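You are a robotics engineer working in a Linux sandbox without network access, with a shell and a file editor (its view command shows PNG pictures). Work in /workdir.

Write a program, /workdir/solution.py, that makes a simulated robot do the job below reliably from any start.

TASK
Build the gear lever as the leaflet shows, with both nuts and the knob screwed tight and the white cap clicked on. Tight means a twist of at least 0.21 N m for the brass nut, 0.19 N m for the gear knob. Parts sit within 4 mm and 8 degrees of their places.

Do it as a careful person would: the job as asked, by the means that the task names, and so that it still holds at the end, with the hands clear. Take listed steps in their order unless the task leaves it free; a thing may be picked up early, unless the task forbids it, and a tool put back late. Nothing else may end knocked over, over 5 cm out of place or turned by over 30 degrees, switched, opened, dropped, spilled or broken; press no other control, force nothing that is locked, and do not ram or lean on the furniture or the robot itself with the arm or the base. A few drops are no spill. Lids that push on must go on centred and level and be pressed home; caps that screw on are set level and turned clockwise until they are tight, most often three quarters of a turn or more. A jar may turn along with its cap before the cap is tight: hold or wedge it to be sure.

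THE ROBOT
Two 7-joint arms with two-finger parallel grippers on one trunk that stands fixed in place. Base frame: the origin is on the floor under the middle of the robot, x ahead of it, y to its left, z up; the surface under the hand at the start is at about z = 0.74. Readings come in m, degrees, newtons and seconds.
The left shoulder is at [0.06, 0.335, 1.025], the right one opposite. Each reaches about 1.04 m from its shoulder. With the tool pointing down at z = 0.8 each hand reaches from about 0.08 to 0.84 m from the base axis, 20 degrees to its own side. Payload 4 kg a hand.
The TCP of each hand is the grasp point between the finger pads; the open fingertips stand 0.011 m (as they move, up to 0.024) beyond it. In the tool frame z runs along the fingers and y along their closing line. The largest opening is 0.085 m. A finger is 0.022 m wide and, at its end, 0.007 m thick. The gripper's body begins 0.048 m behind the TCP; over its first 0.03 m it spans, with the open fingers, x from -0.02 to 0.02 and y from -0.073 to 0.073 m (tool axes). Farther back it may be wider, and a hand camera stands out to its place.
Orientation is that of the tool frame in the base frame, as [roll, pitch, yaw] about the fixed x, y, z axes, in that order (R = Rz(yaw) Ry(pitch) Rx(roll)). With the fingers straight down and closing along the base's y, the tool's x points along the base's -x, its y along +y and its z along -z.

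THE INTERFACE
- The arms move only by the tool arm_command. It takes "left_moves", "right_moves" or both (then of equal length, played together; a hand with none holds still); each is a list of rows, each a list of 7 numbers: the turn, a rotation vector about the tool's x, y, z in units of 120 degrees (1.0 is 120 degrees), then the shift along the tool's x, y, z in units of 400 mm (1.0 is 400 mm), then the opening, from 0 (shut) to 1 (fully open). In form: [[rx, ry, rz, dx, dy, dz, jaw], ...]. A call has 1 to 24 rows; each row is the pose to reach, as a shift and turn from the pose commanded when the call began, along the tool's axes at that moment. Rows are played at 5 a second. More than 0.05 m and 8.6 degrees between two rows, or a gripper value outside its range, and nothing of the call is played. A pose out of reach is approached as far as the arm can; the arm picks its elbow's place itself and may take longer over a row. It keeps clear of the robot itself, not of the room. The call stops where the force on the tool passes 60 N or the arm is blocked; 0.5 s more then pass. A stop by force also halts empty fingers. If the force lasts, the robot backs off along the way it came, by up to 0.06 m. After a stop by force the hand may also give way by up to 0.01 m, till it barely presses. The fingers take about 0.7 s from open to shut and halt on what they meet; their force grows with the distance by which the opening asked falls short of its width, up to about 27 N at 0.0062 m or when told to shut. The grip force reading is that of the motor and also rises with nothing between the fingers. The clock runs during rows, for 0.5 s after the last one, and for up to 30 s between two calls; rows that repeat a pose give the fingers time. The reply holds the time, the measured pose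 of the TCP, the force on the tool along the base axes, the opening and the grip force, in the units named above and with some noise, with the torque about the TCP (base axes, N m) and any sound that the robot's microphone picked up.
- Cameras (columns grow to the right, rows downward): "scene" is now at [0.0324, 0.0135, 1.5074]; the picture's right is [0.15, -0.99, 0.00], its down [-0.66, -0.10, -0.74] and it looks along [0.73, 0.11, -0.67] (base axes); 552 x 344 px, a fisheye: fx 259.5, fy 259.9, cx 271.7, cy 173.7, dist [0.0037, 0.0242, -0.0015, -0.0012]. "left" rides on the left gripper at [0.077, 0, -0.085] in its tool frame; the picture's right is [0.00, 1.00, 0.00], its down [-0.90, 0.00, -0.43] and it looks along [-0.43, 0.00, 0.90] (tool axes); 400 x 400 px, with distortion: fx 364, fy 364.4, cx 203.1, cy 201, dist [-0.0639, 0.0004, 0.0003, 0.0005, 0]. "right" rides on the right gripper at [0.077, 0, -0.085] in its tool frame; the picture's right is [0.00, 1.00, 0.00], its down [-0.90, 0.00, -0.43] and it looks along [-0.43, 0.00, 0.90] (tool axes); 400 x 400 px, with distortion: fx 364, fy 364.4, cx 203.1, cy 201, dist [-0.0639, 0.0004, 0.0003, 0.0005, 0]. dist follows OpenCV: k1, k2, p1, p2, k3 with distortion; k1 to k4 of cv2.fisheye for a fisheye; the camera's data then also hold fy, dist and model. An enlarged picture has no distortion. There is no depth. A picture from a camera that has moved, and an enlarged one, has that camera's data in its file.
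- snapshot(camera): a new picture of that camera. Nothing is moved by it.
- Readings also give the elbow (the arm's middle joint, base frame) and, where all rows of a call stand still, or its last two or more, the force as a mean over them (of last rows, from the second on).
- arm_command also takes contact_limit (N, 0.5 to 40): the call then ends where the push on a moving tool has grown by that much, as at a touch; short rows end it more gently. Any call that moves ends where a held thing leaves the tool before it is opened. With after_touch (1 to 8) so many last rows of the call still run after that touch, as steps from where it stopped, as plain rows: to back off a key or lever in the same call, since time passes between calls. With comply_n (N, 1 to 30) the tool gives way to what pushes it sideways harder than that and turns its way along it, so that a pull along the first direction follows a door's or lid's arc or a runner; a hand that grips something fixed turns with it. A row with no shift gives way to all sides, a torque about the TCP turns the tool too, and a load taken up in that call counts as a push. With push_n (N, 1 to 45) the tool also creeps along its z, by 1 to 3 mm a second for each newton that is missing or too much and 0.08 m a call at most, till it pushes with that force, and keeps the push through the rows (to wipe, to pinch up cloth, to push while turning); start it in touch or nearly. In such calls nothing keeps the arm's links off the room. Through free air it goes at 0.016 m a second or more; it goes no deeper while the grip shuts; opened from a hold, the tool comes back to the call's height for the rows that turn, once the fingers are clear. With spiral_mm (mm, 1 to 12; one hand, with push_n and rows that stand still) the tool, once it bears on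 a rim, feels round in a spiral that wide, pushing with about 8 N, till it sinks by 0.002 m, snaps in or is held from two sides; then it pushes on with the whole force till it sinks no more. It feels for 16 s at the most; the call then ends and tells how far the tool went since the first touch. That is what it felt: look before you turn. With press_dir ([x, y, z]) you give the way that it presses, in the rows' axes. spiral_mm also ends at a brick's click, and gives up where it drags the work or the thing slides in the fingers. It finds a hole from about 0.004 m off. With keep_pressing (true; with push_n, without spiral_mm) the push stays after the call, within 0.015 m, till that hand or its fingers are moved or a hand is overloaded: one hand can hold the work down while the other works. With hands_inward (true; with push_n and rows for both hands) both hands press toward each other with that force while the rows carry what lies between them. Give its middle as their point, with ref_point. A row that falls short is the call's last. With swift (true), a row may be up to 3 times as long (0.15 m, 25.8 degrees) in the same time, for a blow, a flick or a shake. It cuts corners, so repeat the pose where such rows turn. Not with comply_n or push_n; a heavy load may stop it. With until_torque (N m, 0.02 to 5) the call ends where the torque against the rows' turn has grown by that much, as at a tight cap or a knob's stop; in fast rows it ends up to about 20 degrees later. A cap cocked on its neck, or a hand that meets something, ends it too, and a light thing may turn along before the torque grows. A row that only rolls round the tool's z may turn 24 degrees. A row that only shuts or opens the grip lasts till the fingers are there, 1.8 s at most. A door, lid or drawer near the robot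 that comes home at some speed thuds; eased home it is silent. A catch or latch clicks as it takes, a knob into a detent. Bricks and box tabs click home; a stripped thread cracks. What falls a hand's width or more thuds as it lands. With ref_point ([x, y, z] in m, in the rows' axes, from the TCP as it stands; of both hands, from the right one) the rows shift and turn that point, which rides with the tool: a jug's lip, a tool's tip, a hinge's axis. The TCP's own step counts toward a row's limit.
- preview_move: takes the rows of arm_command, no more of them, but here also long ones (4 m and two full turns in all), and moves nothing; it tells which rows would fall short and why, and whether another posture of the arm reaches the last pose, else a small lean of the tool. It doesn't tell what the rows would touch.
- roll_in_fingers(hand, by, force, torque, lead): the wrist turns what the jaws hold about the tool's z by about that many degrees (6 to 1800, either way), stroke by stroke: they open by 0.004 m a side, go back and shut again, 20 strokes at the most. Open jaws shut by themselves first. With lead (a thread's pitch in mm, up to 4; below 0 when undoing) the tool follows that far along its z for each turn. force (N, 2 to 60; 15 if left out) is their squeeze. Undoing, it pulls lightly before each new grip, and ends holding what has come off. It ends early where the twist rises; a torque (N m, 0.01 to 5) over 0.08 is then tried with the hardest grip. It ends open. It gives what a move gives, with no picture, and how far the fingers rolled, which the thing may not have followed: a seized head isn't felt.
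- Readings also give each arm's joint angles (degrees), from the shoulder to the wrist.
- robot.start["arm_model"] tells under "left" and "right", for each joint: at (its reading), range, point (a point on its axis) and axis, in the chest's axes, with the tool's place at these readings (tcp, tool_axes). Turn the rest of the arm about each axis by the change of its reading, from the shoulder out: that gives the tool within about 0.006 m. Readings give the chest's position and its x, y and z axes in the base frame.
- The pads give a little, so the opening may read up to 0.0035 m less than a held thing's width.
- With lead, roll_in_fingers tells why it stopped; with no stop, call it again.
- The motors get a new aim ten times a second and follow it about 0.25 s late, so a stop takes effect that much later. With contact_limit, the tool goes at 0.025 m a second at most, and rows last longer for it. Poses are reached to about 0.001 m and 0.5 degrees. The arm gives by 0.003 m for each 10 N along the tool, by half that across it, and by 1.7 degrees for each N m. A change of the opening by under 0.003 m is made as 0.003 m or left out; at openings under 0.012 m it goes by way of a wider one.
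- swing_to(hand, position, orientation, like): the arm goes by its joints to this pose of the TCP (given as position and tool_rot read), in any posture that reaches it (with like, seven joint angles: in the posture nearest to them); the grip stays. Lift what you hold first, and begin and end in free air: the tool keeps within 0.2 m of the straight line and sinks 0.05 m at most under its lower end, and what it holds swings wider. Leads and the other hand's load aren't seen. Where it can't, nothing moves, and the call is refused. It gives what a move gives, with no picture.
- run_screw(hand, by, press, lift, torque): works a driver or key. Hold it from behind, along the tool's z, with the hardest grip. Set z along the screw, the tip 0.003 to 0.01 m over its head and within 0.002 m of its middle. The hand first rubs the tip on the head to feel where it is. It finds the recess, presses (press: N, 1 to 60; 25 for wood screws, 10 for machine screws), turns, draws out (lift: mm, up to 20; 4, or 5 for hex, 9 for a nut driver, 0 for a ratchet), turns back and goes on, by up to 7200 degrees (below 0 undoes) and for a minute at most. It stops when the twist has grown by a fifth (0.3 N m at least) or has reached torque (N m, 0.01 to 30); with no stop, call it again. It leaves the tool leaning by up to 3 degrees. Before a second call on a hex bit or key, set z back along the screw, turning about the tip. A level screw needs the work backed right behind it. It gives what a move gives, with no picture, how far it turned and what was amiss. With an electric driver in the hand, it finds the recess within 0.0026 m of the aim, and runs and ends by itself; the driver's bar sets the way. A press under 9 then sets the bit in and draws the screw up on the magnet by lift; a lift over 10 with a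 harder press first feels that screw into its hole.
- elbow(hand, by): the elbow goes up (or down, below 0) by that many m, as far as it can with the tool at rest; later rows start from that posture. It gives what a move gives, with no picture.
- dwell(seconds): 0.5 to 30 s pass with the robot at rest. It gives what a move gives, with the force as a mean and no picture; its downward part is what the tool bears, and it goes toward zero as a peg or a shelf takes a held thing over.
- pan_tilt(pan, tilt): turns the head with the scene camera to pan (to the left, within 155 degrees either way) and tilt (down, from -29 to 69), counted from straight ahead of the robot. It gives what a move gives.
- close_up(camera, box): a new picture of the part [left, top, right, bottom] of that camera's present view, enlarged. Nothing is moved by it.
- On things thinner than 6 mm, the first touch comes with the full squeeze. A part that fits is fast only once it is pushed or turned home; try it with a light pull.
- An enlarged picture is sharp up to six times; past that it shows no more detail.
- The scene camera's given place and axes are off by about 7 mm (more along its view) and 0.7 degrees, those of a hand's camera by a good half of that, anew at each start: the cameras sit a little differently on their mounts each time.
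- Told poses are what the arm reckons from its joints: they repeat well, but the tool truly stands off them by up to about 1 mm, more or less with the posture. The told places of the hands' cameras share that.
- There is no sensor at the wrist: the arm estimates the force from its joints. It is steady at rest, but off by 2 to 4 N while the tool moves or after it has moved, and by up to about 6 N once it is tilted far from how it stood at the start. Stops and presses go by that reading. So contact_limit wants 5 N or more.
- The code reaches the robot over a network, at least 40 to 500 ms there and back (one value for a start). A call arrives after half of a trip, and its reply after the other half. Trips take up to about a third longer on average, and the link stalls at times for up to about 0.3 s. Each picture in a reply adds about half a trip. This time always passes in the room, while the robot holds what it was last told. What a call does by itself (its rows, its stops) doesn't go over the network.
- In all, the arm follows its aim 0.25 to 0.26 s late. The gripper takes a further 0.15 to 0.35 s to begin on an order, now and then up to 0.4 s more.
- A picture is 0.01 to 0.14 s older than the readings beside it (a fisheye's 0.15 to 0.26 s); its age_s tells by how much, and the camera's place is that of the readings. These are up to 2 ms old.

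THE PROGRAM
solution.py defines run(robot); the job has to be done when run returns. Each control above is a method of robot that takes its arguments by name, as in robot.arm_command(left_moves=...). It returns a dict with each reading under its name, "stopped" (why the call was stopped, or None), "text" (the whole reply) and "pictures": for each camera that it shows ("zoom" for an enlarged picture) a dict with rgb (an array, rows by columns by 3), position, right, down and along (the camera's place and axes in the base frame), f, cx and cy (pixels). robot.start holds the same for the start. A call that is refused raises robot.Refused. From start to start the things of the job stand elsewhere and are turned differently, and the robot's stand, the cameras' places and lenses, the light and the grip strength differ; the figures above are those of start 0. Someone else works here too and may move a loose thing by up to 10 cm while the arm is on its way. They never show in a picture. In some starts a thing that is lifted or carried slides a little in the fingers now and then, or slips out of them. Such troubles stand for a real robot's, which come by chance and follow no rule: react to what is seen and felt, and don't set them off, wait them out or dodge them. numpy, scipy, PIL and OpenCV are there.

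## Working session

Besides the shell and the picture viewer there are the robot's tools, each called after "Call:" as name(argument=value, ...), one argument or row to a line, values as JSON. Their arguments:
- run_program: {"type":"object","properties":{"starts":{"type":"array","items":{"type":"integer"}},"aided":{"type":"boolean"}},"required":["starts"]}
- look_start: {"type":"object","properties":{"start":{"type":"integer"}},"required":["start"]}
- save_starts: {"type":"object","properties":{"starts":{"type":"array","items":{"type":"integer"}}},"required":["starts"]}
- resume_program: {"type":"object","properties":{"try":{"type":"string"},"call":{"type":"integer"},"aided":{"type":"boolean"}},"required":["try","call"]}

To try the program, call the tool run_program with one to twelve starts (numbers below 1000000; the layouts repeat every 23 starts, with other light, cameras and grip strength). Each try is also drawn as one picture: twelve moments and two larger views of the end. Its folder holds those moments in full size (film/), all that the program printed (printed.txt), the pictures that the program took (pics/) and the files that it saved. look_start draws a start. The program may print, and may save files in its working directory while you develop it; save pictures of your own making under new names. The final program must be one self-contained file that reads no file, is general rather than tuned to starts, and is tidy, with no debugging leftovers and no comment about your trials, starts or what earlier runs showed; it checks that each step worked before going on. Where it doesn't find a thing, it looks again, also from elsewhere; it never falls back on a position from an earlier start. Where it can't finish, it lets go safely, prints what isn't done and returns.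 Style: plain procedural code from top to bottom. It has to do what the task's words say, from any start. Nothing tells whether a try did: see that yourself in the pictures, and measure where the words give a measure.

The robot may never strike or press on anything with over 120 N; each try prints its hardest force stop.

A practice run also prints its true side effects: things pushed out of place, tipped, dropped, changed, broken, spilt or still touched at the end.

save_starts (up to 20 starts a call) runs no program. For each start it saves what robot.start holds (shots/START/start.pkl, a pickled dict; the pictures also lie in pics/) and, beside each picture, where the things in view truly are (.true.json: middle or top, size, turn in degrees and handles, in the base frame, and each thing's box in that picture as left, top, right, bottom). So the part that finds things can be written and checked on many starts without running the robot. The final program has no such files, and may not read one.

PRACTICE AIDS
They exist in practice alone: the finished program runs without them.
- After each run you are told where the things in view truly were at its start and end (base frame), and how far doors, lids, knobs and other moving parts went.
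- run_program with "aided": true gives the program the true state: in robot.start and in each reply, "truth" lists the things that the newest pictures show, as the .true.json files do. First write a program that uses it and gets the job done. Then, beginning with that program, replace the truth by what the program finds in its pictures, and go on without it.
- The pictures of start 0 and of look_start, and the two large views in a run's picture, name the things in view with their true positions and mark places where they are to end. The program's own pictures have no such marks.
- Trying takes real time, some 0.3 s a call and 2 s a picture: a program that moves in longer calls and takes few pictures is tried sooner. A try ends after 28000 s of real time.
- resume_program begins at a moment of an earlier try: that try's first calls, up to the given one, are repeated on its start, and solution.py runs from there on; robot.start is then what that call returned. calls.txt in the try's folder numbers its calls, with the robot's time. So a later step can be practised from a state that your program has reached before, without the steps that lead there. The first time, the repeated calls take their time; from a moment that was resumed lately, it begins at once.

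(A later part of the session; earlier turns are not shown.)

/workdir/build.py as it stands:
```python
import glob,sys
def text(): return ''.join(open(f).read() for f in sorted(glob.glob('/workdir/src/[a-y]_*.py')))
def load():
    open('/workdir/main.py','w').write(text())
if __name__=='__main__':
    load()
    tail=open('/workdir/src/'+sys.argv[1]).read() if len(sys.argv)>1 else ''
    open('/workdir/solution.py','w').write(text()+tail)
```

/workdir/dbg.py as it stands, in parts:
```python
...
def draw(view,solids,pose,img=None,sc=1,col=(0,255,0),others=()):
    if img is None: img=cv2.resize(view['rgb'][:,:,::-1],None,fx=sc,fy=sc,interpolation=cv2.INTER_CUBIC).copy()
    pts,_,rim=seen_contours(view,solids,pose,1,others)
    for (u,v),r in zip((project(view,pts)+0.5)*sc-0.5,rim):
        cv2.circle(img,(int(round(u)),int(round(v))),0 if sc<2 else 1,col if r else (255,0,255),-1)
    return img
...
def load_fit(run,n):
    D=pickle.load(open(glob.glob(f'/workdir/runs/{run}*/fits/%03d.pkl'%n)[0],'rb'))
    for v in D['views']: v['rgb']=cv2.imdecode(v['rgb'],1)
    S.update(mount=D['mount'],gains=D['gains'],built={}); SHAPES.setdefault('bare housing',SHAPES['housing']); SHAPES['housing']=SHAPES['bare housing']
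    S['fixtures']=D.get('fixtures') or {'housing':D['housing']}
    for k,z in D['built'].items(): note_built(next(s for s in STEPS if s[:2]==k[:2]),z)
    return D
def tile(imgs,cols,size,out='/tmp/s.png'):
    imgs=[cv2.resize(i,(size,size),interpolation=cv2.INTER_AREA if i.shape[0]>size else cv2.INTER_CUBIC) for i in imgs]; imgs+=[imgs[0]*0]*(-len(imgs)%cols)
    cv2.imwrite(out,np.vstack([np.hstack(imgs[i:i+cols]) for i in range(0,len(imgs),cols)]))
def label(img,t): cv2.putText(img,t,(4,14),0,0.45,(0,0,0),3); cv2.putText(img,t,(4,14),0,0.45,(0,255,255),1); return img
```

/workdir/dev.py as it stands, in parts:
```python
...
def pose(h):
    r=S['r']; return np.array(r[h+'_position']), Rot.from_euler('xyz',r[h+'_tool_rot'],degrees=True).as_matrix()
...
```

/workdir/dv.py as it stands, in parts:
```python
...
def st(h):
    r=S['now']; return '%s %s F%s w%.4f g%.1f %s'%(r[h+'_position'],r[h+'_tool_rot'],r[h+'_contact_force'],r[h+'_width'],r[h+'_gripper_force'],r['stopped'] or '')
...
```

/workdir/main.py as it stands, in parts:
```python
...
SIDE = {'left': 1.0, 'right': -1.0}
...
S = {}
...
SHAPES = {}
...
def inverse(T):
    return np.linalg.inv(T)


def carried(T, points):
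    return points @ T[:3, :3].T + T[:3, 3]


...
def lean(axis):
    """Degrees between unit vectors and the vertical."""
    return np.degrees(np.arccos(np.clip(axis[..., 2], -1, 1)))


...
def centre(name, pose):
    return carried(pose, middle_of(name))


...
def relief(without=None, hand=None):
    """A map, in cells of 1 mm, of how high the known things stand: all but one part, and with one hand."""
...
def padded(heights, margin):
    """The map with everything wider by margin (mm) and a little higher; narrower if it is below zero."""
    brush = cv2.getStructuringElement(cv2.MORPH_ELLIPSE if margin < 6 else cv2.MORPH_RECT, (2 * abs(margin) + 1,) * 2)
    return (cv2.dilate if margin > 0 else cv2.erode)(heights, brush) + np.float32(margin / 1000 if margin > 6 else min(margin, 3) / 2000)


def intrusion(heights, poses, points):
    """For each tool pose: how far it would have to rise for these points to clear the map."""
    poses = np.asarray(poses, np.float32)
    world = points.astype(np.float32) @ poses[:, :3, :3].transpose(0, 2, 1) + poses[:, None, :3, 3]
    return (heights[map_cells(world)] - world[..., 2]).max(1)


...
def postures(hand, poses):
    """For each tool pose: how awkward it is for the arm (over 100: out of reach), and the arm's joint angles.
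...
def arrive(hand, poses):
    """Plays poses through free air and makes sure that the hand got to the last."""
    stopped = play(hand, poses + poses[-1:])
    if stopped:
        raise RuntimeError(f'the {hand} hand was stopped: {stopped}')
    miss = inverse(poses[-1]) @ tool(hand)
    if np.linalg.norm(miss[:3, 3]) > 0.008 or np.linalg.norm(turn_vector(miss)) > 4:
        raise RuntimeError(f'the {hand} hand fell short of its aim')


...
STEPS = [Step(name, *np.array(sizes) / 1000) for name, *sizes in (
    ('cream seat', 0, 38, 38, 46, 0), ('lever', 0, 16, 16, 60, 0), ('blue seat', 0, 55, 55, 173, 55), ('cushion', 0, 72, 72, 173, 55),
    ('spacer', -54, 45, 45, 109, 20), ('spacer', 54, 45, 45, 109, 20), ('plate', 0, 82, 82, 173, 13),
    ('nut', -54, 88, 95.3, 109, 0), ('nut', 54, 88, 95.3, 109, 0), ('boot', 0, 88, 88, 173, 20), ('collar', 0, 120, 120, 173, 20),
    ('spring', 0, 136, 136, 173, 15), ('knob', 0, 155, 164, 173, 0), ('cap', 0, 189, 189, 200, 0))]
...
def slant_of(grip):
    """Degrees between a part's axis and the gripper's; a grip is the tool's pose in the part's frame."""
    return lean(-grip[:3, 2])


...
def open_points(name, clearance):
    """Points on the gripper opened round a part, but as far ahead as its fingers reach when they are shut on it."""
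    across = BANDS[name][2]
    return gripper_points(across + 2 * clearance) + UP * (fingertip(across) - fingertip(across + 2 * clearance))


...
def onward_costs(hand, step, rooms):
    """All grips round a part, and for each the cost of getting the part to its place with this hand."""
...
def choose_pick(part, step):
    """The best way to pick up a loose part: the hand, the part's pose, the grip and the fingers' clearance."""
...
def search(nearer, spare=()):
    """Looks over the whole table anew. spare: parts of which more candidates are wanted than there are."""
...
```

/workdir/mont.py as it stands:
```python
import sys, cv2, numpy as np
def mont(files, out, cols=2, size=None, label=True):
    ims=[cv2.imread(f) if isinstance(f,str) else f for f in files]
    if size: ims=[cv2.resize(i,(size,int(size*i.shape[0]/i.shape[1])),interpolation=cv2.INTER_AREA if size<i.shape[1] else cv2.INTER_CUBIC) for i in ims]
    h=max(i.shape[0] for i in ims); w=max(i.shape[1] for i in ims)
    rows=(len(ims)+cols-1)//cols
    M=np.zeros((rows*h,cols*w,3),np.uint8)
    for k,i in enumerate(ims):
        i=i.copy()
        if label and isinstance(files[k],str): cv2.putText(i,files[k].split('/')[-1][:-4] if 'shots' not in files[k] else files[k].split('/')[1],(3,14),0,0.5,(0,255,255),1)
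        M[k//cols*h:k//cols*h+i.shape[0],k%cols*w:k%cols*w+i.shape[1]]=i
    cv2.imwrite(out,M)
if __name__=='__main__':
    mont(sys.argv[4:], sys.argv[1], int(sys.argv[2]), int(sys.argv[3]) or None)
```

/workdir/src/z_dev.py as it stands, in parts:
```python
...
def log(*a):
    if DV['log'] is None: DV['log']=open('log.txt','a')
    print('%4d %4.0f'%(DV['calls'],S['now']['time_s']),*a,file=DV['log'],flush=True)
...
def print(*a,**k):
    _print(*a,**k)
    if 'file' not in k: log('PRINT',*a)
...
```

```bash
cd /workdir; cat show.py; cat src/c_vision.py; python3 show.py 023_start5 130,132,135,141 400
```

```text
from dbg import *
run=sys.argv[1]; I=[]
for n in sys.argv[2].split(','):
    D=load_fit(run,int(n))
    for v in D['views']:
        im=v['rgb'][:,:,::-1].copy() if 'raw' in sys.argv else draw(v,SHAPES[D['name']],D['found'][0])
        I.append(label(im,'%s %s %s %.2f'%(n,D['who'],D['name'],D['found'][1])))
tile(I,min(4,len(I)),int(sys.argv[3]) if len(sys.argv)>3 else 300)


# ---------------------------------------------------------------- pictures and edge fitting

def told_camera(picture):
    T = shift(np.array(picture['position']))
    T[:3, :3] = Rotation.from_matrix(np.array([picture['right'], picture['down'], picture['along']]).T).as_matrix()
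    return T


def camera(view):
    """The pose of a view's camera, corrected by the calibration of its mount."""
    fix = S['mount'][view['hand']]
    return view['told'] @ shift(fix[:3]) @ turn(np.degrees(fix[3:]))


def project(view, points):
    local = carried(inverse(camera(view)), points)
    return view['centre'] + view['f'] * local[..., :2] / np.maximum(local[..., 2:], 1e-3)


def in_picture(view, pixels):
    return ((pixels > 3) & (pixels < np.array(view['rgb'].shape[1::-1]) - 4)).all(-1)


def sample(image, pixels):
    flat = pixels.reshape(-1, pixels.shape[-2], 2).astype(np.float32)
    return cv2.remap(image, flat, None, cv2.INTER_LINEAR).reshape(pixels.shape[:-1] + image.shape[2:])


def behind_grippers(view, points):
    """Which points the grippers hide in a view."""
    hidden = np.zeros(len(points), bool)
    for tool, opening in view['grippers']:
        middle, half = gripper_boxes(opening)
        middle, half = np.r_[middle[:5], middle[:4] * [1, -1, 1]], np.r_[half[:5], half[:4]] + [0.0005, 0, 0.0005]
        eye = carried(inverse(tool), camera(view)[:3, 3])
        ray = carried(inverse(tool), points)[:, None] - eye + 1e-9
        near, far = (middle - eye) / ray - half / np.abs(ray), (middle - eye) / ray + half / np.abs(ray)
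        hidden |= (np.maximum(near.max(2), 0) < np.minimum(far.min(2), 1)).any(1)
    return hidden


def explained(view):
    """A view's mask of the pixels that are put down to a known large thing (1) or part (2)."""
    if 'explained' not in view:
        view['explained'] = np.zeros(view['rgb'].shape[:2], np.uint8)
    return view['explained']


def gradients(view):
    if 'slopes' not in view:
        smooth = cv2.GaussianBlur(np.log(cv2.GaussianBlur(view['rgb'].astype(np.float32), (0, 0), 0.7) + 45), (0, 0), 0.7)
        view['slopes'] = [cv2.Sobel(smooth, cv2.CV_32F, 1 - k, k, scale=0.125) for k in (0, 1)]
    return view['slopes']


def seen_contours(view, solids, pose, thin, others=()):
    """The contour points of a shape that a view shows, in the base frame."""
    points, runs, rims = contours(solids, carried(inverse(pose), camera(view)[:3, 3]), thin, others)
    points, runs = carried(pose, points), runs @ pose[:3, :3].T
    pixels = project(view, points)
    keep = in_picture(view, pixels) & ~behind_grippers(view, points)
    return points[keep], runs[keep], rims[keep]


def edge_matches(view, points, runs, reach):
    """Pairs contour points with the nearest picture edge across them.

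    Gives the direction across, the edge's offset along it in m, and the trust in each pair."""
    eye = camera(view)
    pixels = project(view, points)
    across = unit(np.cross(runs, points - eye[:3, 3]))
    normal = unit((across @ eye[:3, :3])[:, :2])
    scale = ((project(view, points + 1e-4 * across) - pixels) * normal).sum(1) / 1e-4
    width = max(reach * np.median(scale), 0.8)
    steps = np.arange(-np.ceil(2.5 * width) - 1, np.ceil(2.5 * width) + 2)
    gx, gy = (sample(g, pixels[:, None] + steps[:, None] * normal[:, None]) for g in gradients(view))
    nx, ny = normal[:, 0, None, None], normal[:, 1, None, None]
    strong = np.sqrt(((gx * nx + gy * ny) ** 2).sum(2))
    aslant = ((gx * ny - gy * nx) ** 2).sum(2)[:, 1:-1]
    before, here, after = strong[:, :-2], strong[:, 1:-1], strong[:, 2:]
    peak = (here > before) & (here >= after)
    where = steps[1:-1] + np.where(peak, 0.5 * (before - after) / np.minimum(before - 2 * here + after, -1e-9), 0)
    trust = peak * here ** 2 / (here ** 2 + 6 * aslant + 0.02 ** 2) * np.exp(-0.5 * (where / width) ** 2)
    best = np.arange(len(points)), trust.argmax(1)
    return across, where[best] / scale, trust[best]


def fit(solids, pose, views, loose, reach=2.0, frame=np.eye(4), pivot=(0, 0, 0), others=(), mount=None, finest=0.3):
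    """Moves a shape till its contours lie on the views' edges; gives the pose and how well they agree.

    loose: how far (mm, degrees) its pivot may shift and turn along and about the axes of frame.
    reach, finest: how far (mm) edges are sought at first and at last. others: solids in its own frame that may hide it.
    mount: a hand whose camera mount is corrected along with it."""
    first = pose = pose @ shift(pivot)
    spread = np.r_[np.array(loose[:3]) / 1000, np.radians(loose[3:]), [0.005, 0.005, 0.008], [0.008] * 3]
    axes = np.kron(np.diag([1.0, 1, 0, 0]), frame[:3, :3].T) + np.diag([0.0] * 6 + [1.0] * 6)
    stiffness = axes.T @ np.diag(spread ** -2.0) @ axes
    while True:
        gone = np.r_[(pose - first)[:3, 3], np.radians(turn_vector(pose @ inverse(first))), S['mount'].get(mount, np.zeros(6))]
        H, g, agreed, counted = stiffness.copy(), -stiffness @ gone, 0.0, 10.0
        for view in views:
            points, runs, rims = seen_contours(view, solids, pose @ inverse(shift(pivot)), 2 if reach > 0.5 else 1, others)
            if len(points) < 5:
                continue
            across, offset, trust = edge_matches(view, points, runs, reach / 1000)
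            column, row = project(view, points).astype(int).T
            own = explained(view)[row, column] == 0
            trust *= own
            J = np.c_[across, np.cross(points - pose[:3, 3], across), np.zeros((len(points), 6))]
            if view['hand'] == mount:
                eye = camera(view)
                J[:, 6:] = -np.c_[across @ eye[:3, :3], np.cross(points - eye[:3, 3], across) @ eye[:3, :3]]
            weight = trust / (0.0005 + reach / 1000) ** 2
            H += J.T @ (J * weight[:, None])
            g += J.T @ (weight * offset)
            agreed += trust @ (0.3 + 0.7 * rims)
            counted += (0.3 + 0.7 * rims) @ (0.4 + 0.6 * own)
        step = np.linalg.solve(H, g)
        pose = placed(turn(np.degrees(step[3:6])) @ pose, pose[:3, 3] + step[:3])
        if mount:
            S['mount'][mount] = S['mount'][mount] + step[6:]
        if reach <= finest:
            return pose @ inverse(shift(pivot)), agreed / counted
        reach = max(finest, reach * 0.75)
```

View /tmp/s.png

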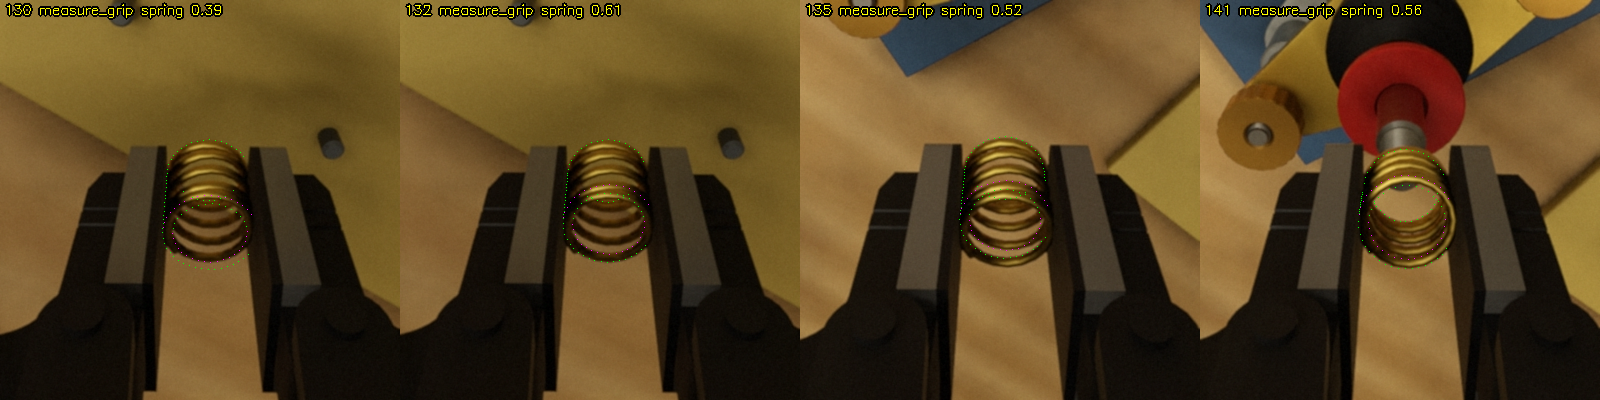

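```bash
cd /workdir; cat dbg.py | head -40; cat > /tmp/sl.py <<'E'
import sys; sys.path.insert(0,'/workdir')
from dbg import *
import glob,pickle
NAMES={'lever housing':'housing','gear lever':'lever','cream ball seat':'cream seat','blue ball seat':'blue seat','rubber cushion':'cushion','cover plate':'plate','cover spacer':'spacer','lever boot':'boot','reverse collar':'collar','collar spring':'spring','brass nut':'nut','gear knob':'knob','gate cap':'cap'}
for run in sorted(glob.glob('runs/02[23]_start*')):
    first=None; seen=set()
    for f in sorted(glob.glob(run+'/fits/*.pkl')):
        D=pickle.load(open(f,'rb'))
        if D['who']=='take': first=None
        if D['who']!='measure_grip': continue
        key=D['views'][0]['rgb'].tobytes()[:3000]
        if key in seen: continue
        seen.add(key)
        c=[t for t in D['truth'] if NAMES.get(t['name'])==D['name']]
        if not c: continue
        t=min(c,key=lambda t:np.linalg.norm(np.array(t['centre'])-D['tool'][:3,3]))
        loc=carried(inverse(D['tool']),np.array(t['centre']))*1000
        g=carried(inverse(D['tool']),centre(D['name'],D['pose']))*1000
        if first is None: first=loc; d=loc-g; tag='vs guess'
        else: d=loc-first; tag='slide'; first=loc
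        if np.abs(d).max()>2.2: print(run[5:],f[-7:-4],D['name'],tag,d.round(1),'down in tool',(-D['tool'][2,:3]).round(1))
E
python3 /tmp/sl.py | head -70
```

```text
import build; build.load()
import pickle,time,glob,sys
from main import *
import main
SHAPES.update(make_shapes())
from mont import mont
NAMES={'lever housing':'housing','gear lever':'lever','cream ball seat':'cream seat','blue ball seat':'blue seat','rubber cushion':'cushion','cover plate':'plate','cover spacer':'spacer','lever boot':'boot','reverse collar':'collar','collar spring':'spring','brass nut':'nut','gear knob':'knob','gate cap':'cap','first yellow parts board':'first board','second yellow parts board':'second board','wash basket':'tray','folded work t-shirt':'shirts','gear lever leaflet':'leaflet'}
def draw(view,solids,pose,img=None,sc=1,col=(0,255,0),others=()):
    if img is None: img=cv2.resize(view['rgb'][:,:,::-1],None,fx=sc,fy=sc,interpolation=cv2.INTER_CUBIC).copy()
    pts,_,rim=seen_contours(view,solids,pose,1,others)
    for (u,v),r in zip((project(view,pts)+0.5)*sc-0.5,rim):
        cv2.circle(img,(int(round(u)),int(round(v))),0 if sc<2 else 1,col if r else (255,0,255),-1)
    return img
def crop(view,P,size,out=200):
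    u=project(view,np.array(P)); d=carried(inverse(camera(view)),np.array(P))[2]; k=out/(view['f']*size/d)
    M=np.array([[k,0,out/2-k*u[0]],[0,k,out/2-k*u[1]]])
    v={kk:vv for kk,vv in view.items() if kk in('hand','told','grippers','distance')}
    v.update(rgb=cv2.warpAffine(view['rgb'],M,(out,out),flags=cv2.INTER_CUBIC),f=view['f']*k,centre=k*view['centre']+M[:,2]); return v
def load_fit(run,n):
    D=pickle.load(open(glob.glob(f'/workdir/runs/{run}*/fits/%03d.pkl'%n)[0],'rb'))
    for v in D['views']: v['rgb']=cv2.imdecode(v['rgb'],1)
    S.update(mount=D['mount'],gains=D['gains'],built={}); SHAPES.setdefault('bare housing',SHAPES['housing']); SHAPES['housing']=SHAPES['bare housing']
    S['fixtures']=D.get('fixtures') or {'housing':D['housing']}
    for k,z in D['built'].items(): note_built(next(s for s in STEPS if s[:2]==k[:2]),z)
    return D
def tile(imgs,cols,size,out='/tmp/s.png'):
    imgs=[cv2.resize(i,(size,size),interpolation=cv2.INTER_AREA if i.shape[0]>size else cv2.INTER_CUBIC) for i in imgs]; imgs+=[imgs[0]*0]*(-len(imgs)%cols)
    cv2.imwrite(out,np.vstack([np.hstack(imgs[i:i+cols]) for i in range(0,len(imgs),cols)]))
def label(img,t): cv2.putText(img,t,(4,14),0,0.45,(0,0,0),3); cv2.putText(img,t,(4,14),0,0.45,(0,255,255),1); return img
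022_start0 020 lever vs guess [-3.   1.   0.3] down in tool [-0.5  0.1  0.9]
022_start3 062 spacer vs guess [ 1.8 -0.5  8.5] down in tool [-0.8 -0.   0.6]
023_start1 083 plate vs guess [2.4 1.2 2.5] down in tool [-0.2 -0.   1. ]
023_start1 168 spring vs guess [3.4 1.6 0.2] down in tool [-0.5 -0.   0.9]
023_start1 175 spring vs guess [-6.6  1.1  3.4] down in tool [ 1.  0. -0.]
023_start11 020 lever vs guess [-1.6 -1.1  2.3] down in tool [ 0. -0.  1.]
023_start2 105 nut vs guess [-1.3  0.   3.1] down in tool [-0. -0.  1.]
023_start2 111 nut vs guess [-2.4 -0.5  2.4] down in tool [-0.  0.  1.]
023_start2 116 nut vs guess [-1.4 -0.6  3.1] down in tool [0. 0. 1.]
023_start2 121 nut vs guess [-2.6  0.5  2.7] down in tool [ 0. -0.  1.]
023_start2 126 nut vs guess [-1.5 -1.   3.1] down in tool [0. 0. 1.]
023_start2 132 nut vs guess [-2.1 -0.6  3.7] down in tool [0. 0. 1.]
023_start2 137 nut vs guess [-1.   0.1  2.8] down in tool [ 0. -0.  1.]
023_start2 142 nut vs guess [-3.  -0.2  3.2] down in tool [-0. -0.  1.]
023_start2 147 nut vs guess [-1.1 -0.   2.7] down in tool [-0. -0.  1.]
023_start2 152 nut vs guess [-3.1 -1.7  3. ] down in tool [ 0. -0.  1.]
023_start2 172 nut vs guess [-2.1 -0.3  3.1] down in tool [0. 0. 1.]
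023_start2 182 nut vs guess [-0.9  0.3  2.7] down in tool [-0. -0.  1.]
023_start2 188 nut vs guess [-2.3  0.4  3. ] down in tool [-0. -0.  1.]
023_start2 193 nut vs guess [-1.7 -0.6  2.5] down in tool [ 0. -0.  1.]
023_start2 198 nut vs guess [-1.4 -0.7  3.7] down in tool [0. 0. 1.]
023_start2 203 nut vs guess [-0.4 -0.3  2.8] down in tool [ 0. -0.  1.]
023_start2 208 nut vs guess [-2.6  0.8  3.1] down in tool [ 0. -0.  1.]
023_start2 234 nut vs guess [-1.3  0.4  2.9] down in tool [ 0. -0.  1.]
023_start2 239 nut vs guess [-2.5 -0.8  2.8] down in tool [ 0. -0.  1.]
023_start2 244 nut vs guess [-1.3  0.3  3.6] down in tool [0. 0. 1.]
```

```bash
cd /workdir; python3 - <<'E'
import glob,re,collections
for f in sorted(glob.glob('runs/02[23]_start*/log.txt')):
    step=None; out=[]; seq=[]
    for l in open(f):
        m=re.search(r'STEP \d+ (.*) cpu',l)
        if m: step=m.group(1)
        if 'spiral_mm' in l: seq.append('S+' if 'sank' in l else 'S-')
        if ' peck' in l: seq.append('P')
        m=re.search(r'lowered (\w+) foot (\[.*?\])',l)
        if m:
            if seq: out.append(f'{step}:{"".join(seq)}:{m.group(1)[0]}')
            seq=[]
    print(f[5:-8],out)
E
grep -h ARRIVE runs/023_start*/log.txt | grep -o "\['.*'\]" | sort | uniq -c | sort -rn | head -20; grep -c swing_to runs/023_start*/log.txt
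```

```text
022_start0 []
022_start3 []
022_start5 []
022_start7 []
023_start1 ['spacer:S+:T', 'boot:S+:T', 'spring:S-:T', 'spring:S-S+:T']
023_start10 []
023_start11 ['boot:S-:T']
023_start2 ['spacer:S+:T']
023_start4 ['boot:S+:T']
023_start5 ['spacer:S+:T', 'boot:S+:T', 'spring:S-S-:F', 'spring:S-S-:F']
023_start7 ['boot:S+:T']
023_start8 []
     44 ['reach_for', 'travel', 'look_round', 'close_look', 'locate']
     18 ['reach_for', 'travel', 'look_round', 'sight_tang']
     16 ['reach_for', 'park', 'travel', 'look_round', 'close_look']
      8 ['glide', 'rise', 'click', 'build_in']
      7 ['reach_for', 'travel', 'look_round', 'in_place', 'fit_part']
      6 ['reach_for', 'park', 'travel', 'take']
      4 ['reach_for', 'travel', 'look_round', 'in_place', 'check']
      4 ['glide', 'rise', 'pick_up', 'fit_part', 'build_in']
      2 ['reach_for', 'travel', 'put_in', 'fit_part', 'build_in']
      1 ['reach_for', 'travel', 'hand_over', 'fit_part']
      1 ['reach_for', 'park', 'clear_hands', 'run', 'run']
runs/023_start1/log.txt:8
runs/023_start10/log.txt:1
runs/023_start11/log.txt:2
runs/023_start2/log.txt:7
runs/023_start4/log.txt:4
runs/023_start5/log.txt:2
runs/023_start7/log.txt:2
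runs/023_start8/log.txt:2
```

```bash
cd /workdir; grep -h ARRIVE runs/023_start*/log.txt | grep -v "'click'" | sed 's/ARRIVE the//; s/hand fell short of its aim//; s/(array.*//; s/  */ /g' | sed "s/\['reach_for', 'travel', //; s/'//g" | awk '!s[$5 $6 $7 $(NF-4) $(NF-5)]++' | cut -c1-250 | head -32
```

```text
 154 280 left look_round, sight_tang] miss [-24 130 -48] [ 17. -4. -32.] from [ 47.9 52. -20.5 68.8 64.2 65.4 133.3] to [ 2. 62.2 -49.2 137.6 175.4 74.4 175.3] goal [622 -0 859] [ 0.55 -0.82 -0.14] 
 158 291 left look_round, sight_tang] miss [-31 199 -85] [10. -3. -2.] from [ 2. 62.2 -49.2 137.6 175.4 74.4 175.3] to [-10.6 55. -55. 43.3 173.9 -77.3 175.7] goal [752 37 911] [-0.03 -0.88 -0.47] 
 172 336 left look_round, sight_tang] miss [27 62 -21] [ 37. 6. -66.] from [ 28. 39.8 -23.6 71. 24.4 51.6 119.8] to [ 34.2 40.1 -20.3 73.7 34.4 50. 122.9] goal [567 -133 893] [ 0.76 0.26 -0.6 ] 
 174 344 left look_round, sight_tang] miss [68 93 -30] [ 13. -7. -41.] from [ 34.2 40.1 -20.3 73.7 34.4 50. 122.9] to [-19.2 56.9 -64.1 124.3 175.2 37.8 175.7] goal [623 0 859] [ 0.55 -0.82 -0.14] 
 346 668 left hand was stopped: stopped in row 3 (left hand): the [glide, rise, pick_up, fit_part, build_in] miss [-5 -2 16] [-0. -0. -0.] from [ -1.2 72. -22.4 36.3 2. 67.2 45. ] to [ -0.9 70.4 -22.3 34.5 1.8 70.7 44. ] goal [774 169 829] [ 0.07 -0.
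1023 1930 right look_round, in_place, check] miss [-1 -63 30] [-33. 6. 34.] from [ 38.9 26.6 -8.5 125. 106.3 52. 156.9] to [-33.9 37.4 -53. 133.7 175.5 39.5 175.1] goal [630 -251 962] [ 0.5 0.82 -0.27] 
1035 1958 right look_round, in_place, fit_part] miss [-1 -63 29] [-33. 6. 34.] from [ 21.8 30.4 -31.5 124.6 107.4 63.6 160.8] to [-33.9 37.3 -53.1 133.9 175. 39.8 175.5] goal [630 -252 962] [ 0.5 0.82 -0.27] 
1098 2062 left look_round, close_look, locate] miss [49 -50 2] [-44. -4. 68.] from [ -10.4 54.6 -15.2 106.3 -136.8 38.7 -151.7] to [ 17.6 49.6 3.5 105. -175.1 28.2 -175.3] goal [766 77 814] [ 0.63 0.46 -0.63] 
1136 2135 right hand was stopped: stopped in row 6 (right hand): t put_in, fit_part, build_in] miss [-25 106 12] [ -1. -29. -0.] from [-15.7 56.3 -18.9 119. -84.3 75.2 -7.3] to [ 0.2 40.2 -2.5 85.8 -56. 65.4 -63.1] goal [693 -105 967] [ 0.01 0.37 -0.
1992 3750 right look_round, close_look, locate] miss [76 -80 51] [ 70. -70. -130.] from [-67.9 50.3 -12.1 131. -32.7 56.1 154.3] to [-73.4 20.2 -5.2 141.6 -26.2 68.3 132.7] goal [167 -195 936] [ 0.26 -0.37 -0.89] 
 144 305 left look_round, sight_tang] miss [46 69 -31] [-0. 0. 0.] from [-0.9 12.3 23.8 98.5 -5.5 70.5 6.1] to [102.3 119.9 139.5 123.6 -97. 75.4 -55.2] goal [473 -1 874] [ 0.94 0.04 -0.34] 
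 307 594 left hand was stopped: stopped in row 4 (left hand): the [glide, rise, pick_up, fit_part, build_in] miss [1 -0 0] [ 0. -0. 0.] from [ 22.7 62.9 16.6 51.9 -6.7 68.6 -98.4] to [ 22.6 59.9 17. 49.8 -6.4 73.6 -98.1] goal [693 188 830] [ 0. 0.15 
1141 2301 left look_round, in_place, check] miss [49 -81 -28] [ 3. -21. -55.] from [ -60.3 -16.1 -101.8 118.8 29.1 32.7 -167.6] to [ -72.6 -35.7 -119.3 118.5 49.5 27. -161.5] goal [473 -20 919] [ 0.93 0.27 -0.26] 
 147 263 left look_round, sight_tang] miss [-30 -54 23] [-25. 15. 19.] from [ 8.9 51.7 9.9 112.3 -111.4 69.2 -140.9] to [ 65.1 59.7 41.6 131.4 -175.1 73. -167.6] goal [538 -72 866] [ 0.97 -0.06 -0.22] 
 163 297 left look_round, sight_tang] miss [-29 -54 23] [-25. 15. 19.] from [ 3.8 51.3 2.6 112. -109.5 64.4 -139.2] to [ 67. 61. 44.2 131.5 -174.9 73.3 -170.6] goal [537 -72 866] [ 0.97 -0.06 -0.22] 
 366 639 left look_round, close_look, locate] miss [121 -17 64] [-33. 21. 128.] from [-18.2 56. -17.7 104.2 -55.1 59.3 141.6] to [ 104.8 36.9 63.2 130.5 -176.5 7. -112.8] goal [337 -42 839] [ 0.84 0.32 -0.45] 
 370 648 left look_round, close_look, locate] miss [71 -51 22] [ -7. -23. -64.] from [ 104.6 36.7 63.2 130.5 -176.4 7. -112.7] to [ 92.2 21.8 37.7 107.4 -157. -45.5 12.2] goal [369 -72 935] [ 0.53 0.47 -0.7 ] 
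 390 707 right look_round, close_look, locate] miss [61 -287 120] [ 3. -87. -122.] from [ 91.2 48.9 3.3 118.4 76.5 59.8 -139.8] to [ 77.6 54.6 -59.7 136.3 79.7 100.2 1.1] goal [464 -109 838] [-0.15 0.88 -0.45] 
 392 712 right [reach_for, park, travel, take] miss [-330 -255 125] [ 58. -11. 115.] from [100.4 38.2 -23.3 137.2 77.9 70.2 7.2] to [ 82. 30.5 -39.3 145.2 78.9 69. 25.8] goal [420 -400 1020] [ 0. -0. -1.] 
 393 713 right [reach_for, park, travel, look_round, close_look] miss [-328 -254 124] [ 58. -10. 114.] from [ 82. 30.5 -39.3 145.2 78.9 69. 25.8] to [ 70.5 37. -56.5 144.9 78.1 80.3 25.2] goal [420 -400 1020] [-0. -0. -1.] 
 400 725 right [reach_for, park, travel, look_round, close_look] miss [-368 -102 -0] [32. 8. 75.] from [ 63.6 40.8 -66.5 145.1 76.9 86.6 27.9] to [ 27.5 31.2 -135.3 133.8 34.1 99.2 86.6] goal [420 -400 1020] [ 0. 0. -1.] 
 420 749 right look_round, close_look, locate] miss [251 -454 -336] [-19. 1. -75.] from [ 65.6 11.2 -66.8 117.5 37.4 75.8 31.8] to [ 65.6 11.2 -66.8 117.5 37.4 75.8 31.8] goal [607 -224 849] [ 0.3 -0.1 -0.95] 
 421 750 right look_round, close_look, locate] miss [474 -446 -70] [ 0. -31. -74.] from [ 65.6 11.2 -66.8 117.5 37.4 75.8 31.8] to [ 65.6 11.2 -66.8 117.5 37.4 75.8 31.8] goal [628 -277 848] [ 0.05 0.44 -0.9 ] 
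 423 752 right look_round, close_look, locate] miss [-221 571 -203] [ 15. -13. 83.] from [ 65.6 11.2 -66.8 117.5 37.4 75.8 31.8] to [ 65.6 11.2 -66.8 117.5 37.4 75.8 31.8] goal [621 -270 850] [ 0.16 0.19 -0.97] 
 424 753 right look_round, close_look, locate] miss [-63 203 -548] [-38. -9. 103.] from [ 65.6 11.2 -66.8 117.5 37.4 75.8 31.8] to [ 65.3 11. -66.9 117.6 37.3 75.5 32.1] goal [568 -221 823] [ 0.71 -0.32 -0.63] 
 425 754 right look_round, close_look, locate] miss [565 -179 -215] [ -9. -17. -40.] from [ 65.3 11. -66.9 117.6 37.3 75.5 32.1] to [ 65.3 10.9 -66.9 117.6 37.3 75.6 32.1] goal [615 -247 853] [ 0.15 0.11 -0.98] 
 428 758 right look_round, close_look, locate] miss [258 518 -191] [ -6. -24. 68.] from [ 65.3 10.9 -66.9 117.6 37.3 75.6 32.1] to [ 61.9 0.8 -65.1 126.7 31.2 65. 14.7] goal [620 -249 854] [ 0.11 -0. -0.99] 
 455 814 left look_round, close_look, locate] miss [88 -65 28] [-18. 14. 88.] from [-18.5 53.9 -17.7 104.9 -55.4 60.3 140.9] to [ 115.2 37.3 71. 136. -176.5 11.1 -128.1] goal [334 -25 858] [ 0.86 0.1 -0.5 ] 
 466 846 left look_round, close_look, locate] miss [-36 -176 218] [ 52. -96. -87.] from [ 9.7 27.6 25.3 135. -81.4 68.3 165.5] to [-19.1 54.3 -11.8 120.6 -53.2 49.2 -78.3] goal [367 -72 950] [ 0.53 0.47 -0.7 ] 
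 486 889 right look_round, close_look, locate] miss [85 -292 80] [ 7. -68. -122.] from [ 92.4 53.1 6.9 102.3 59. 69. -148.6] to [ 50.8 36.7 -86. 145.1 77.9 86.7 12.3] goal [464 -110 855] [-0.15 0.88 -0.45] 
 490 896 right look_round, close_look, locate] miss [22 -312 63] [-41. 42. 138.] from [ 54.3 23.5 -71. 145.2 79.2 69.5 16.6] to [ 86.5 52.8 -62.5 135.2 72.4 98.3 70.4] goal [404 -129 930] [ 0.18 0.8 -0.57] 
 535 999 left look_round, close_look, locate] miss [104 -10 77] [ 52. -107. -111.] from [ -6. 37.5 8.9 117.2 -70.7 70.4 124. ] to [-11.8 41.7 -33.6 111.8 -58.7 37.9 -97.6] goal [337 -42 854] [ 0.84 0.31 -0.45] 
```

```bash
cd /workdir; grep -il "preview" runs/*/calls.txt runs/*/printed.txt 2>/dev/null | head; grep -ih "fall short\|would\|preview" runs/*/printed.txt | cut -c1-400 | sort -u | head -8; head -c 900 runs/023_start8/calls.txt; echo; grep -h "stopped in" runs/023_start*/log.txt | grep -o "hand): [a-z ,]*" | sort | uniq -c
```

```text
1 1.6 s elbow
2 6.2 s arm_command
3 8.5 s arm_command
4 13.1 s arm_command
5 15.0 s arm_command
6 15.2 s close_up
7 15.5 s close_up
8 15.8 s close_up
9 16.0 s close_up
10 18.0 s arm_command
11 18.2 s close_up
12 18.5 s close_up
13 18.8 s close_up
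14 19.1 s close_up
15 21.2 s arm_command
16 21.4 s close_up
17 21.7 s close_up
18 22.0 s close_up
19 22.3 s close_up
20 24.3 s arm_command
21 24.4 s close_up
22 24.8 s close_up
23 25.3 s close_up
24 25.7 s close_up
25 33.6 s arm_command
26 33.8 s close_up
27 37.8 s arm_command
28 37.9 s close_up
29 42.7 s arm_command
30 45.0 s arm_command
31 45.2 s close_up
32 51.1 s arm_command
33 53.3 s arm_command
34 53.5 s close_up
35 57.7 s arm_command
36 59.3 s swing_to
37 61.5 s arm_command
38 63.6 s arm_command
39 63.8 s close_up
40 64.1 s close_up
41 64.4 s close_up
42 64.7 s close_up
43 66.6 s arm_command
44 66.8 s close_up
45 67.1 s close_up
46 67.4 s
     16 hand): it sank and bears again, or is held from two sides
      1 hand): t 
      6 hand): the 
     44 hand): the force on the tool changed by as much as was asked
     14 hand): the held thing left the tool
```

```bash
cd /workdir; sed -n '/STEP 1 lever/,$p' runs/023_start10/log.txt | grep -v "measure_grip\|elbow" | sed 's/(array.*//; s/  */ /g' | cut -c1-230 | head -30; echo; sed -n '/STEP 7 nut/,$p' runs/023_start2/log.txt | grep -v "measure_grip\|elbow\|feel\|fit[0-9]* take\|took" | sed 's/(array.*//; s/  */ /g' | cut -c1-150 | head -30
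```

```text
 98 214 STEP 1 lever cpu 149
 104 225 fit11 refind lever 0.58 3 views at [605 209 761] moved [0 -1 0] err[-1.1 0.5 -0.5] tilt 95.2/95
 104 225 take left lever slant 105 lean 10 tip 71.0 clearance 9
 108 234 fit12 take lever 0.65 moved [-0.5 0.3 -0.1] [ 0. -0.1 -0.1] err[-1.6 1.0 0.3] tilt 95.3/95
 113 244 feel short 0.0 dz -0.3
 114 246 took lever w 11.7 39.6 [0.7, 1.3, 1.0]
 117 247 seating left 350.5
 117 247 hand_over
 121 257 take right lever slant 0 lean 31 tip 103.7 clearance 7
 124 262 fit19 take lever 0.60 moved [0.5 0.1 0.1] [-0.1 0.6 0.2] err[2.0 -0.6 -0.2] tilt 31.0/32
 129 273 feel short 0.0 dz -0.1
 130 275 took lever w 11.7 40.0 [1.2, -0.4, 0.2]
 134 279 seating right 0.0
 140 291 fit26 find_housing housing 0.62 moved [1.3 0.7 -0.0] [ 0. 0. -0.2] err[-1.0 1.2] yaw 12.6/-168.0
 144 305 ARRIVE the left hand fell short of its aim ['reach_for', 'travel', 'look_round', 'sight_tang'] miss [46 69 -31] [-0. 0. 0.] from [-0.9 12.3 23.8 98.5 -5.5 70.5 6.1] to [102.3 119.9 139.5 123.6 -97. 75.4 -55.2] goal [473 -
 105.19326153, 75.60598689, 133.68626029]]))
 144 305 no views sight_tang
 144 305 no views sight_tang
 144 305 no views sight_tang
 144 305 PRINT Trouble: the tang does not show over its slot.
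 147 310 seating right 0.1
 150 313 seating right 0.1
 153 317 seating right 0.1
 156 320 seating right 0.1
 159 323 seating right 0.1
 162 326 seating right 0.1
 165 330 seating right 0.1
 166 333 PRINT Given up, as it went wrong again and again. Not done: lever, blue seat, cushion, spacer, spacer, plate, nut, nut, boot, collar, spring, knob, cap.
 166 333 set_down
 169 344 END cpu 154 MB 431

 335 571 STEP 7 nut cpu 172
 344 589 fit86 refind nut 0.52 3 views at [633 -344 758] moved [0 1 -2] err[-0.1 1.4 0.5] tilt 0.0/0
 344 589 take right nut slant 0 lean 0 tip 3.5 clearance 9
 355 609 seating right 110.0
 355 609 set_down
 357 615 arm_command right {'contact_limit': 8} stopped in row 5 (right hand): the force on the tool changed by as much as was asked; the commanded po
 366 639 ARRIVE the left hand fell short of its aim ['reach_for', 'travel', 'look_round', 'close_look', 'locate'] miss [121 -17 64] [-33. 21. 128.] fr
 67.19907468, 79.25464209, -154.77164481]]))
 370 648 ARRIVE the left hand fell short of its aim ['reach_for', 'travel', 'look_round', 'close_look', 'locate'] miss [71 -51 22] [ -7. -23. -64.] fr
 45.3657621 , 88.72343721, -128.91723725]]))
 370 648 fit91 refind nut 0.73 1 views at [441 -1 747] moved [0 -1 -1] err[0.4 -0.6 0.5] tilt 0.0/0
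 370 648 take left nut slant 0 lean 0 tip 3.5 clearance 9
 372 670 swing_to left {} [] [500.3 249.6 1040.5] [-0.6, -2.0, -0.8]
 380 681 seating left 111.1
 380 681 set_down
 382 685 arm_command left {'contact_limit': 8} stopped in row 5 (left hand): the force on the tool changed by as much as was asked; the commanded pose
 390 707 ARRIVE the right hand fell short of its aim ['reach_for', 'travel', 'look_round', 'close_look', 'locate'] miss [61 -287 120] [ 3. -87. -122.]
 -60.71177531, 63.94044279, 145.56535819]]))
 390 707 fit96 refind nut 0.73 1 views at [440 1 747] moved [-0 2 -0] err[-1.1 1.2 0.5] tilt 0.0/0
 390 707 take left nut slant 0 lean 0 tip 3.5 clearance 9
 392 712 ARRIVE the right hand fell short of its aim ['reach_for', 'park', 'travel', 'take'] miss [-330 -255 125] [ 58. -11. 115.] from [100.4 38.2 -2
 6.54069181, 69.89275227, -17.16009706]]))
 392 712 PRINT Trouble: the right hand fell short of its aim.
 393 713 ARRIVE the right hand fell short of its aim ['reach_for', 'park', 'travel', 'look_round', 'close_look'] miss [-328 -254 124] [ 58. -10. 114.]
 6.54069181, 69.89275227, -17.16009706]]))
 396 718 ARRIVE the right hand fell short of its aim ['reach_for', 'park', 'travel', 'look_round', 'close_look'] miss [-323 -251 121] [ 56. -8. 112.] 
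 6.54069181, 69.89275227, -17.16009706]]))
 400 725 ARRIVE the right hand fell short of its aim ['reach_for', 'park', 'travel', 'look_round', 'close_look'] miss [-368 -102 -0] [32. 8. 75.] from
 6.54069177, 69.89275223, -17.16009702]]))
 404 732 ARRIVE the right hand fell short of its aim ['reach_for', 'park', 'travel', 'look_round', 'close_look'] miss [-482 -202 15] [ 36. -19. 155.] 
```

```bash
cd /workdir; cat > /tmp/hs.py <<'E'
import sys; sys.path.insert(0,'/workdir')
import json,glob,numpy as np
for k in range(12):
    T={}
    for f in glob.glob(f'shots/{k}/pics/*.true.json')+glob.glob(f'shots/{k}/*.true.json'):
        d=json.load(open(f)); d=d if isinstance(d,list) else d.get('things',d)
        for t in d: T[t['name']]=t
    t=T['lever housing']; c=np.array(t['centre']); y=np.radians(t['yaw'])
    out=[]
    for x,z in ((-0.054,0.095+0.021),(0.054,0.095+0.021),(0,0.186+0.012)):
        p=np.array([c[0]+x*np.cos(y),c[1]+x*np.sin(y),0.74+z+0.3095])
        out.append(min(np.linalg.norm(p-[0.06,s*0.335,1.025]) for s in(1,-1)))
    print(k,c[:2],t['yaw'],np.round(out,3))
E
python3 /tmp/hs.py; grep -m3 "calibrated\|find_housing" runs/023_start2/log.txt | cut -c1-150
```

```text
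0 [ 0.644 -0.009] -79.0 [0.658 0.669 0.705]
1 [ 0.691 -0.127] -31.0 [0.646 0.715 0.701]
2 [ 0.678 -0.061] 175.0 [0.737 0.645 0.712]
3 [0.645 0.041] -159.0 [0.706 0.635 0.691]
4 [ 0.629 -0.05 ] 151.0 [0.683 0.624 0.674]
5 [0.634 0.072] -24.0 [0.594 0.7   0.669]
6 [0.599 0.049] -12.0 [0.576 0.677 0.649]
7 [ 0.602 -0.124] 103.0 [0.593 0.608 0.623]
8 [0.644 0.043] -17.0 [0.616 0.72  0.69 ]
9 [ 0.642 -0.086] -90.0 [0.671 0.63  0.671]
10 [ 0.609 -0.025] -168.0 [0.697 0.596 0.669]
11 [0.606 0.023] -12.0 [0.595 0.695 0.667]
  35   57 calibrated left [-1.6 1.9 2.7 3.1 -2.9 -0.2] [678.0 -61.2]
  67  100 calibrated right [0.2 0.7 3.9 -9.8 -0.4 -8.0] [677.7 -60.0]
  88  167   fit9 find_housing housing 0.61 moved [0.1 1.0 0.0] [-0.   0.   0.1] err[-0.0 0.0] yaw 174.6/175.0
```

```bash
cd /workdir; grep "refind" runs/023_start5/log.txt | tail -2 | cut -c1-150; grep "refind" runs/023_start8/log.txt | tail -2 | cut -c1-150; python3 - <<'E'
from dbg import *
I=[]
for run in ('023_start5','023_start8'):
    n=[int(l.split('fit')[1].split()[0]) for l in open(f'runs/{run}/log.txt') if 'refind' in l][-1]
    D=load_fit(run,n)
    for v in D['views'][:3]:
        im=draw(v,SHAPES[D['name']],D['found'][0])
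        for k,p in S['fixtures'].items(): im=draw(v,SHAPES[k],p,im,col=(255,128,0))
        I.append(label(im,run+' '+D['name']))
tile(I,3,400)
E
```

```text
 953 1805   fit175 refind cap 0.76 3 views at [768 -249 753] moved [0 0 -0] err[-0.7 -1.5 0.5] tilt 36.7/37
 960 1822   fit176 refind cap 0.74 3 views at [768 -250 754] moved [0 -0 0] err[-0.6 -1.6 0.6] tilt 36.7/37
 512  949   fit89 refind spacer 0.68 3 views at [636 424 748] moved [0 0 -1] err[-0.6 -0.9 -0.2] tilt 88.8/90
 518  961   fit90 refind spacer 0.55 3 views at [636 424 748] moved [0 -0 0] err[-0.5 -1.0 0.2] tilt 89.3/90
```

View /tmp/s.png

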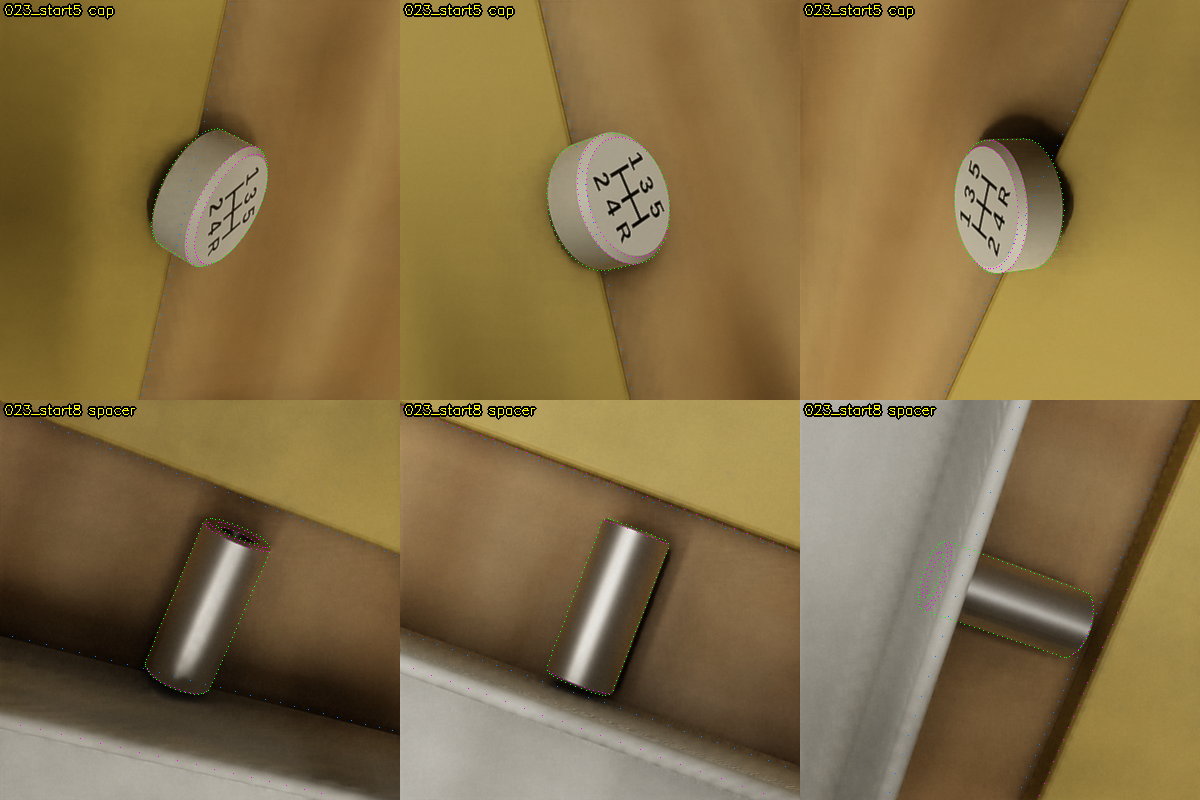

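```bash
cd /workdir; cat > /tmp/nr.py <<'E'
import sys; sys.path.insert(0,'/workdir')
from dbg import *
def setup(run,k):
    n=[int(l.split('fit')[1].split()[0]) for l in open(f'runs/{run}/log.txt') if 'refind' in l][-1]
    D=load_fit(run,n); st=pickle.load(open(f'runs/{run}/state{k}.pkl','rb'))
    part=(D['name'],D['found'][0])
    S.update(held={},failed=[],troubles=0,opening={'left':.085,'right':.085},parts=[part]+[p for p in st['parts'] if np.linalg.norm(centre(*p)-centre(*part))>0.02])
    return part,STEPS[k]
if __name__=='__main__':
  for run,k in (('023_start5',13),('023_start8',int(sys.argv[1]))):
    part,step=setup(run,k); name,pose=part
    others,heights=relief(part),relief(); rooms=padded(others,3),padded(others,8)
    offers={h:onward_costs(h,step,rooms) for h in SIDE}; G=offers['left'][0]; poses=pose@G
    tilt=lean(-poses[:,:3,2]); ok=np.flatnonzero((tilt<80)&(abs(poses[:,2,1])<0.55)); poses=poses[ok]
    for hh,lab in ((heights,'with'),(others,'without')):
      intr=intrusion(padded(hh,0),poses,open_points(name,0.003))
      for i in np.argsort(intr)[:3]:
        print(name,lab,'intr %.1f'%(intr[i]*1000),'slant %.0f tilt %.0f'%(slant_of(G[ok[i]]),tilt[ok[i]]),[ '%.0f/%.0f'%(offers[h][1][ok[i]],postures(h,poses[i:i+1])[0][0]) for h in SIDE])
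    t=time.time()
    try: r=choose_pick(part,step); print('pick',r[0],slant_of(r[2]),lean(-(r[1]@r[2])[:3,2]),r[3])
    except RuntimeError as e: print(e)
    print('%.1f s'%(time.time()-t))
E
grep STEP runs/023_start8/log.txt | tail -1; python3 /tmp/nr.py $(grep STEP runs/023_start8/log.txt | tail -1 | awk '{print $4}')
```

```text
 293  505 STEP 5 spacer cpu 172
cap with intr -8.0 slant 15 tilt 22 ['10/105', '10/107']
cap with intr -8.0 slant 15 tilt 22 ['10/105', '12/108']
cap with intr -5.8 slant 15 tilt 22 ['10/105', '12/106']
cap without intr -8.0 slant 15 tilt 22 ['10/105', '12/108']
cap without intr -8.0 slant 15 tilt 22 ['10/105', '10/107']
cap without intr -5.8 slant 15 tilt 22 ['10/105', '12/106']
there is no room to grip the cap
0.3 s
spacer with intr -6.2 slant 90 tilt 1 ['30/0', '30/104']
spacer with intr -6.2 slant 90 tilt 1 ['30/0', '30/104']
spacer with intr -6.0 slant 90 tilt 1 ['30/0', '30/104']
spacer without intr -6.2 slant 90 tilt 1 ['30/0', '30/104']
spacer without intr -6.2 slant 90 tilt 1 ['30/0', '30/104']
spacer without intr -6.0 slant 90 tilt 1 ['30/0', '30/104']
pick left 45.00000000000001 45.65237390836658 0.009
0.6 s
```

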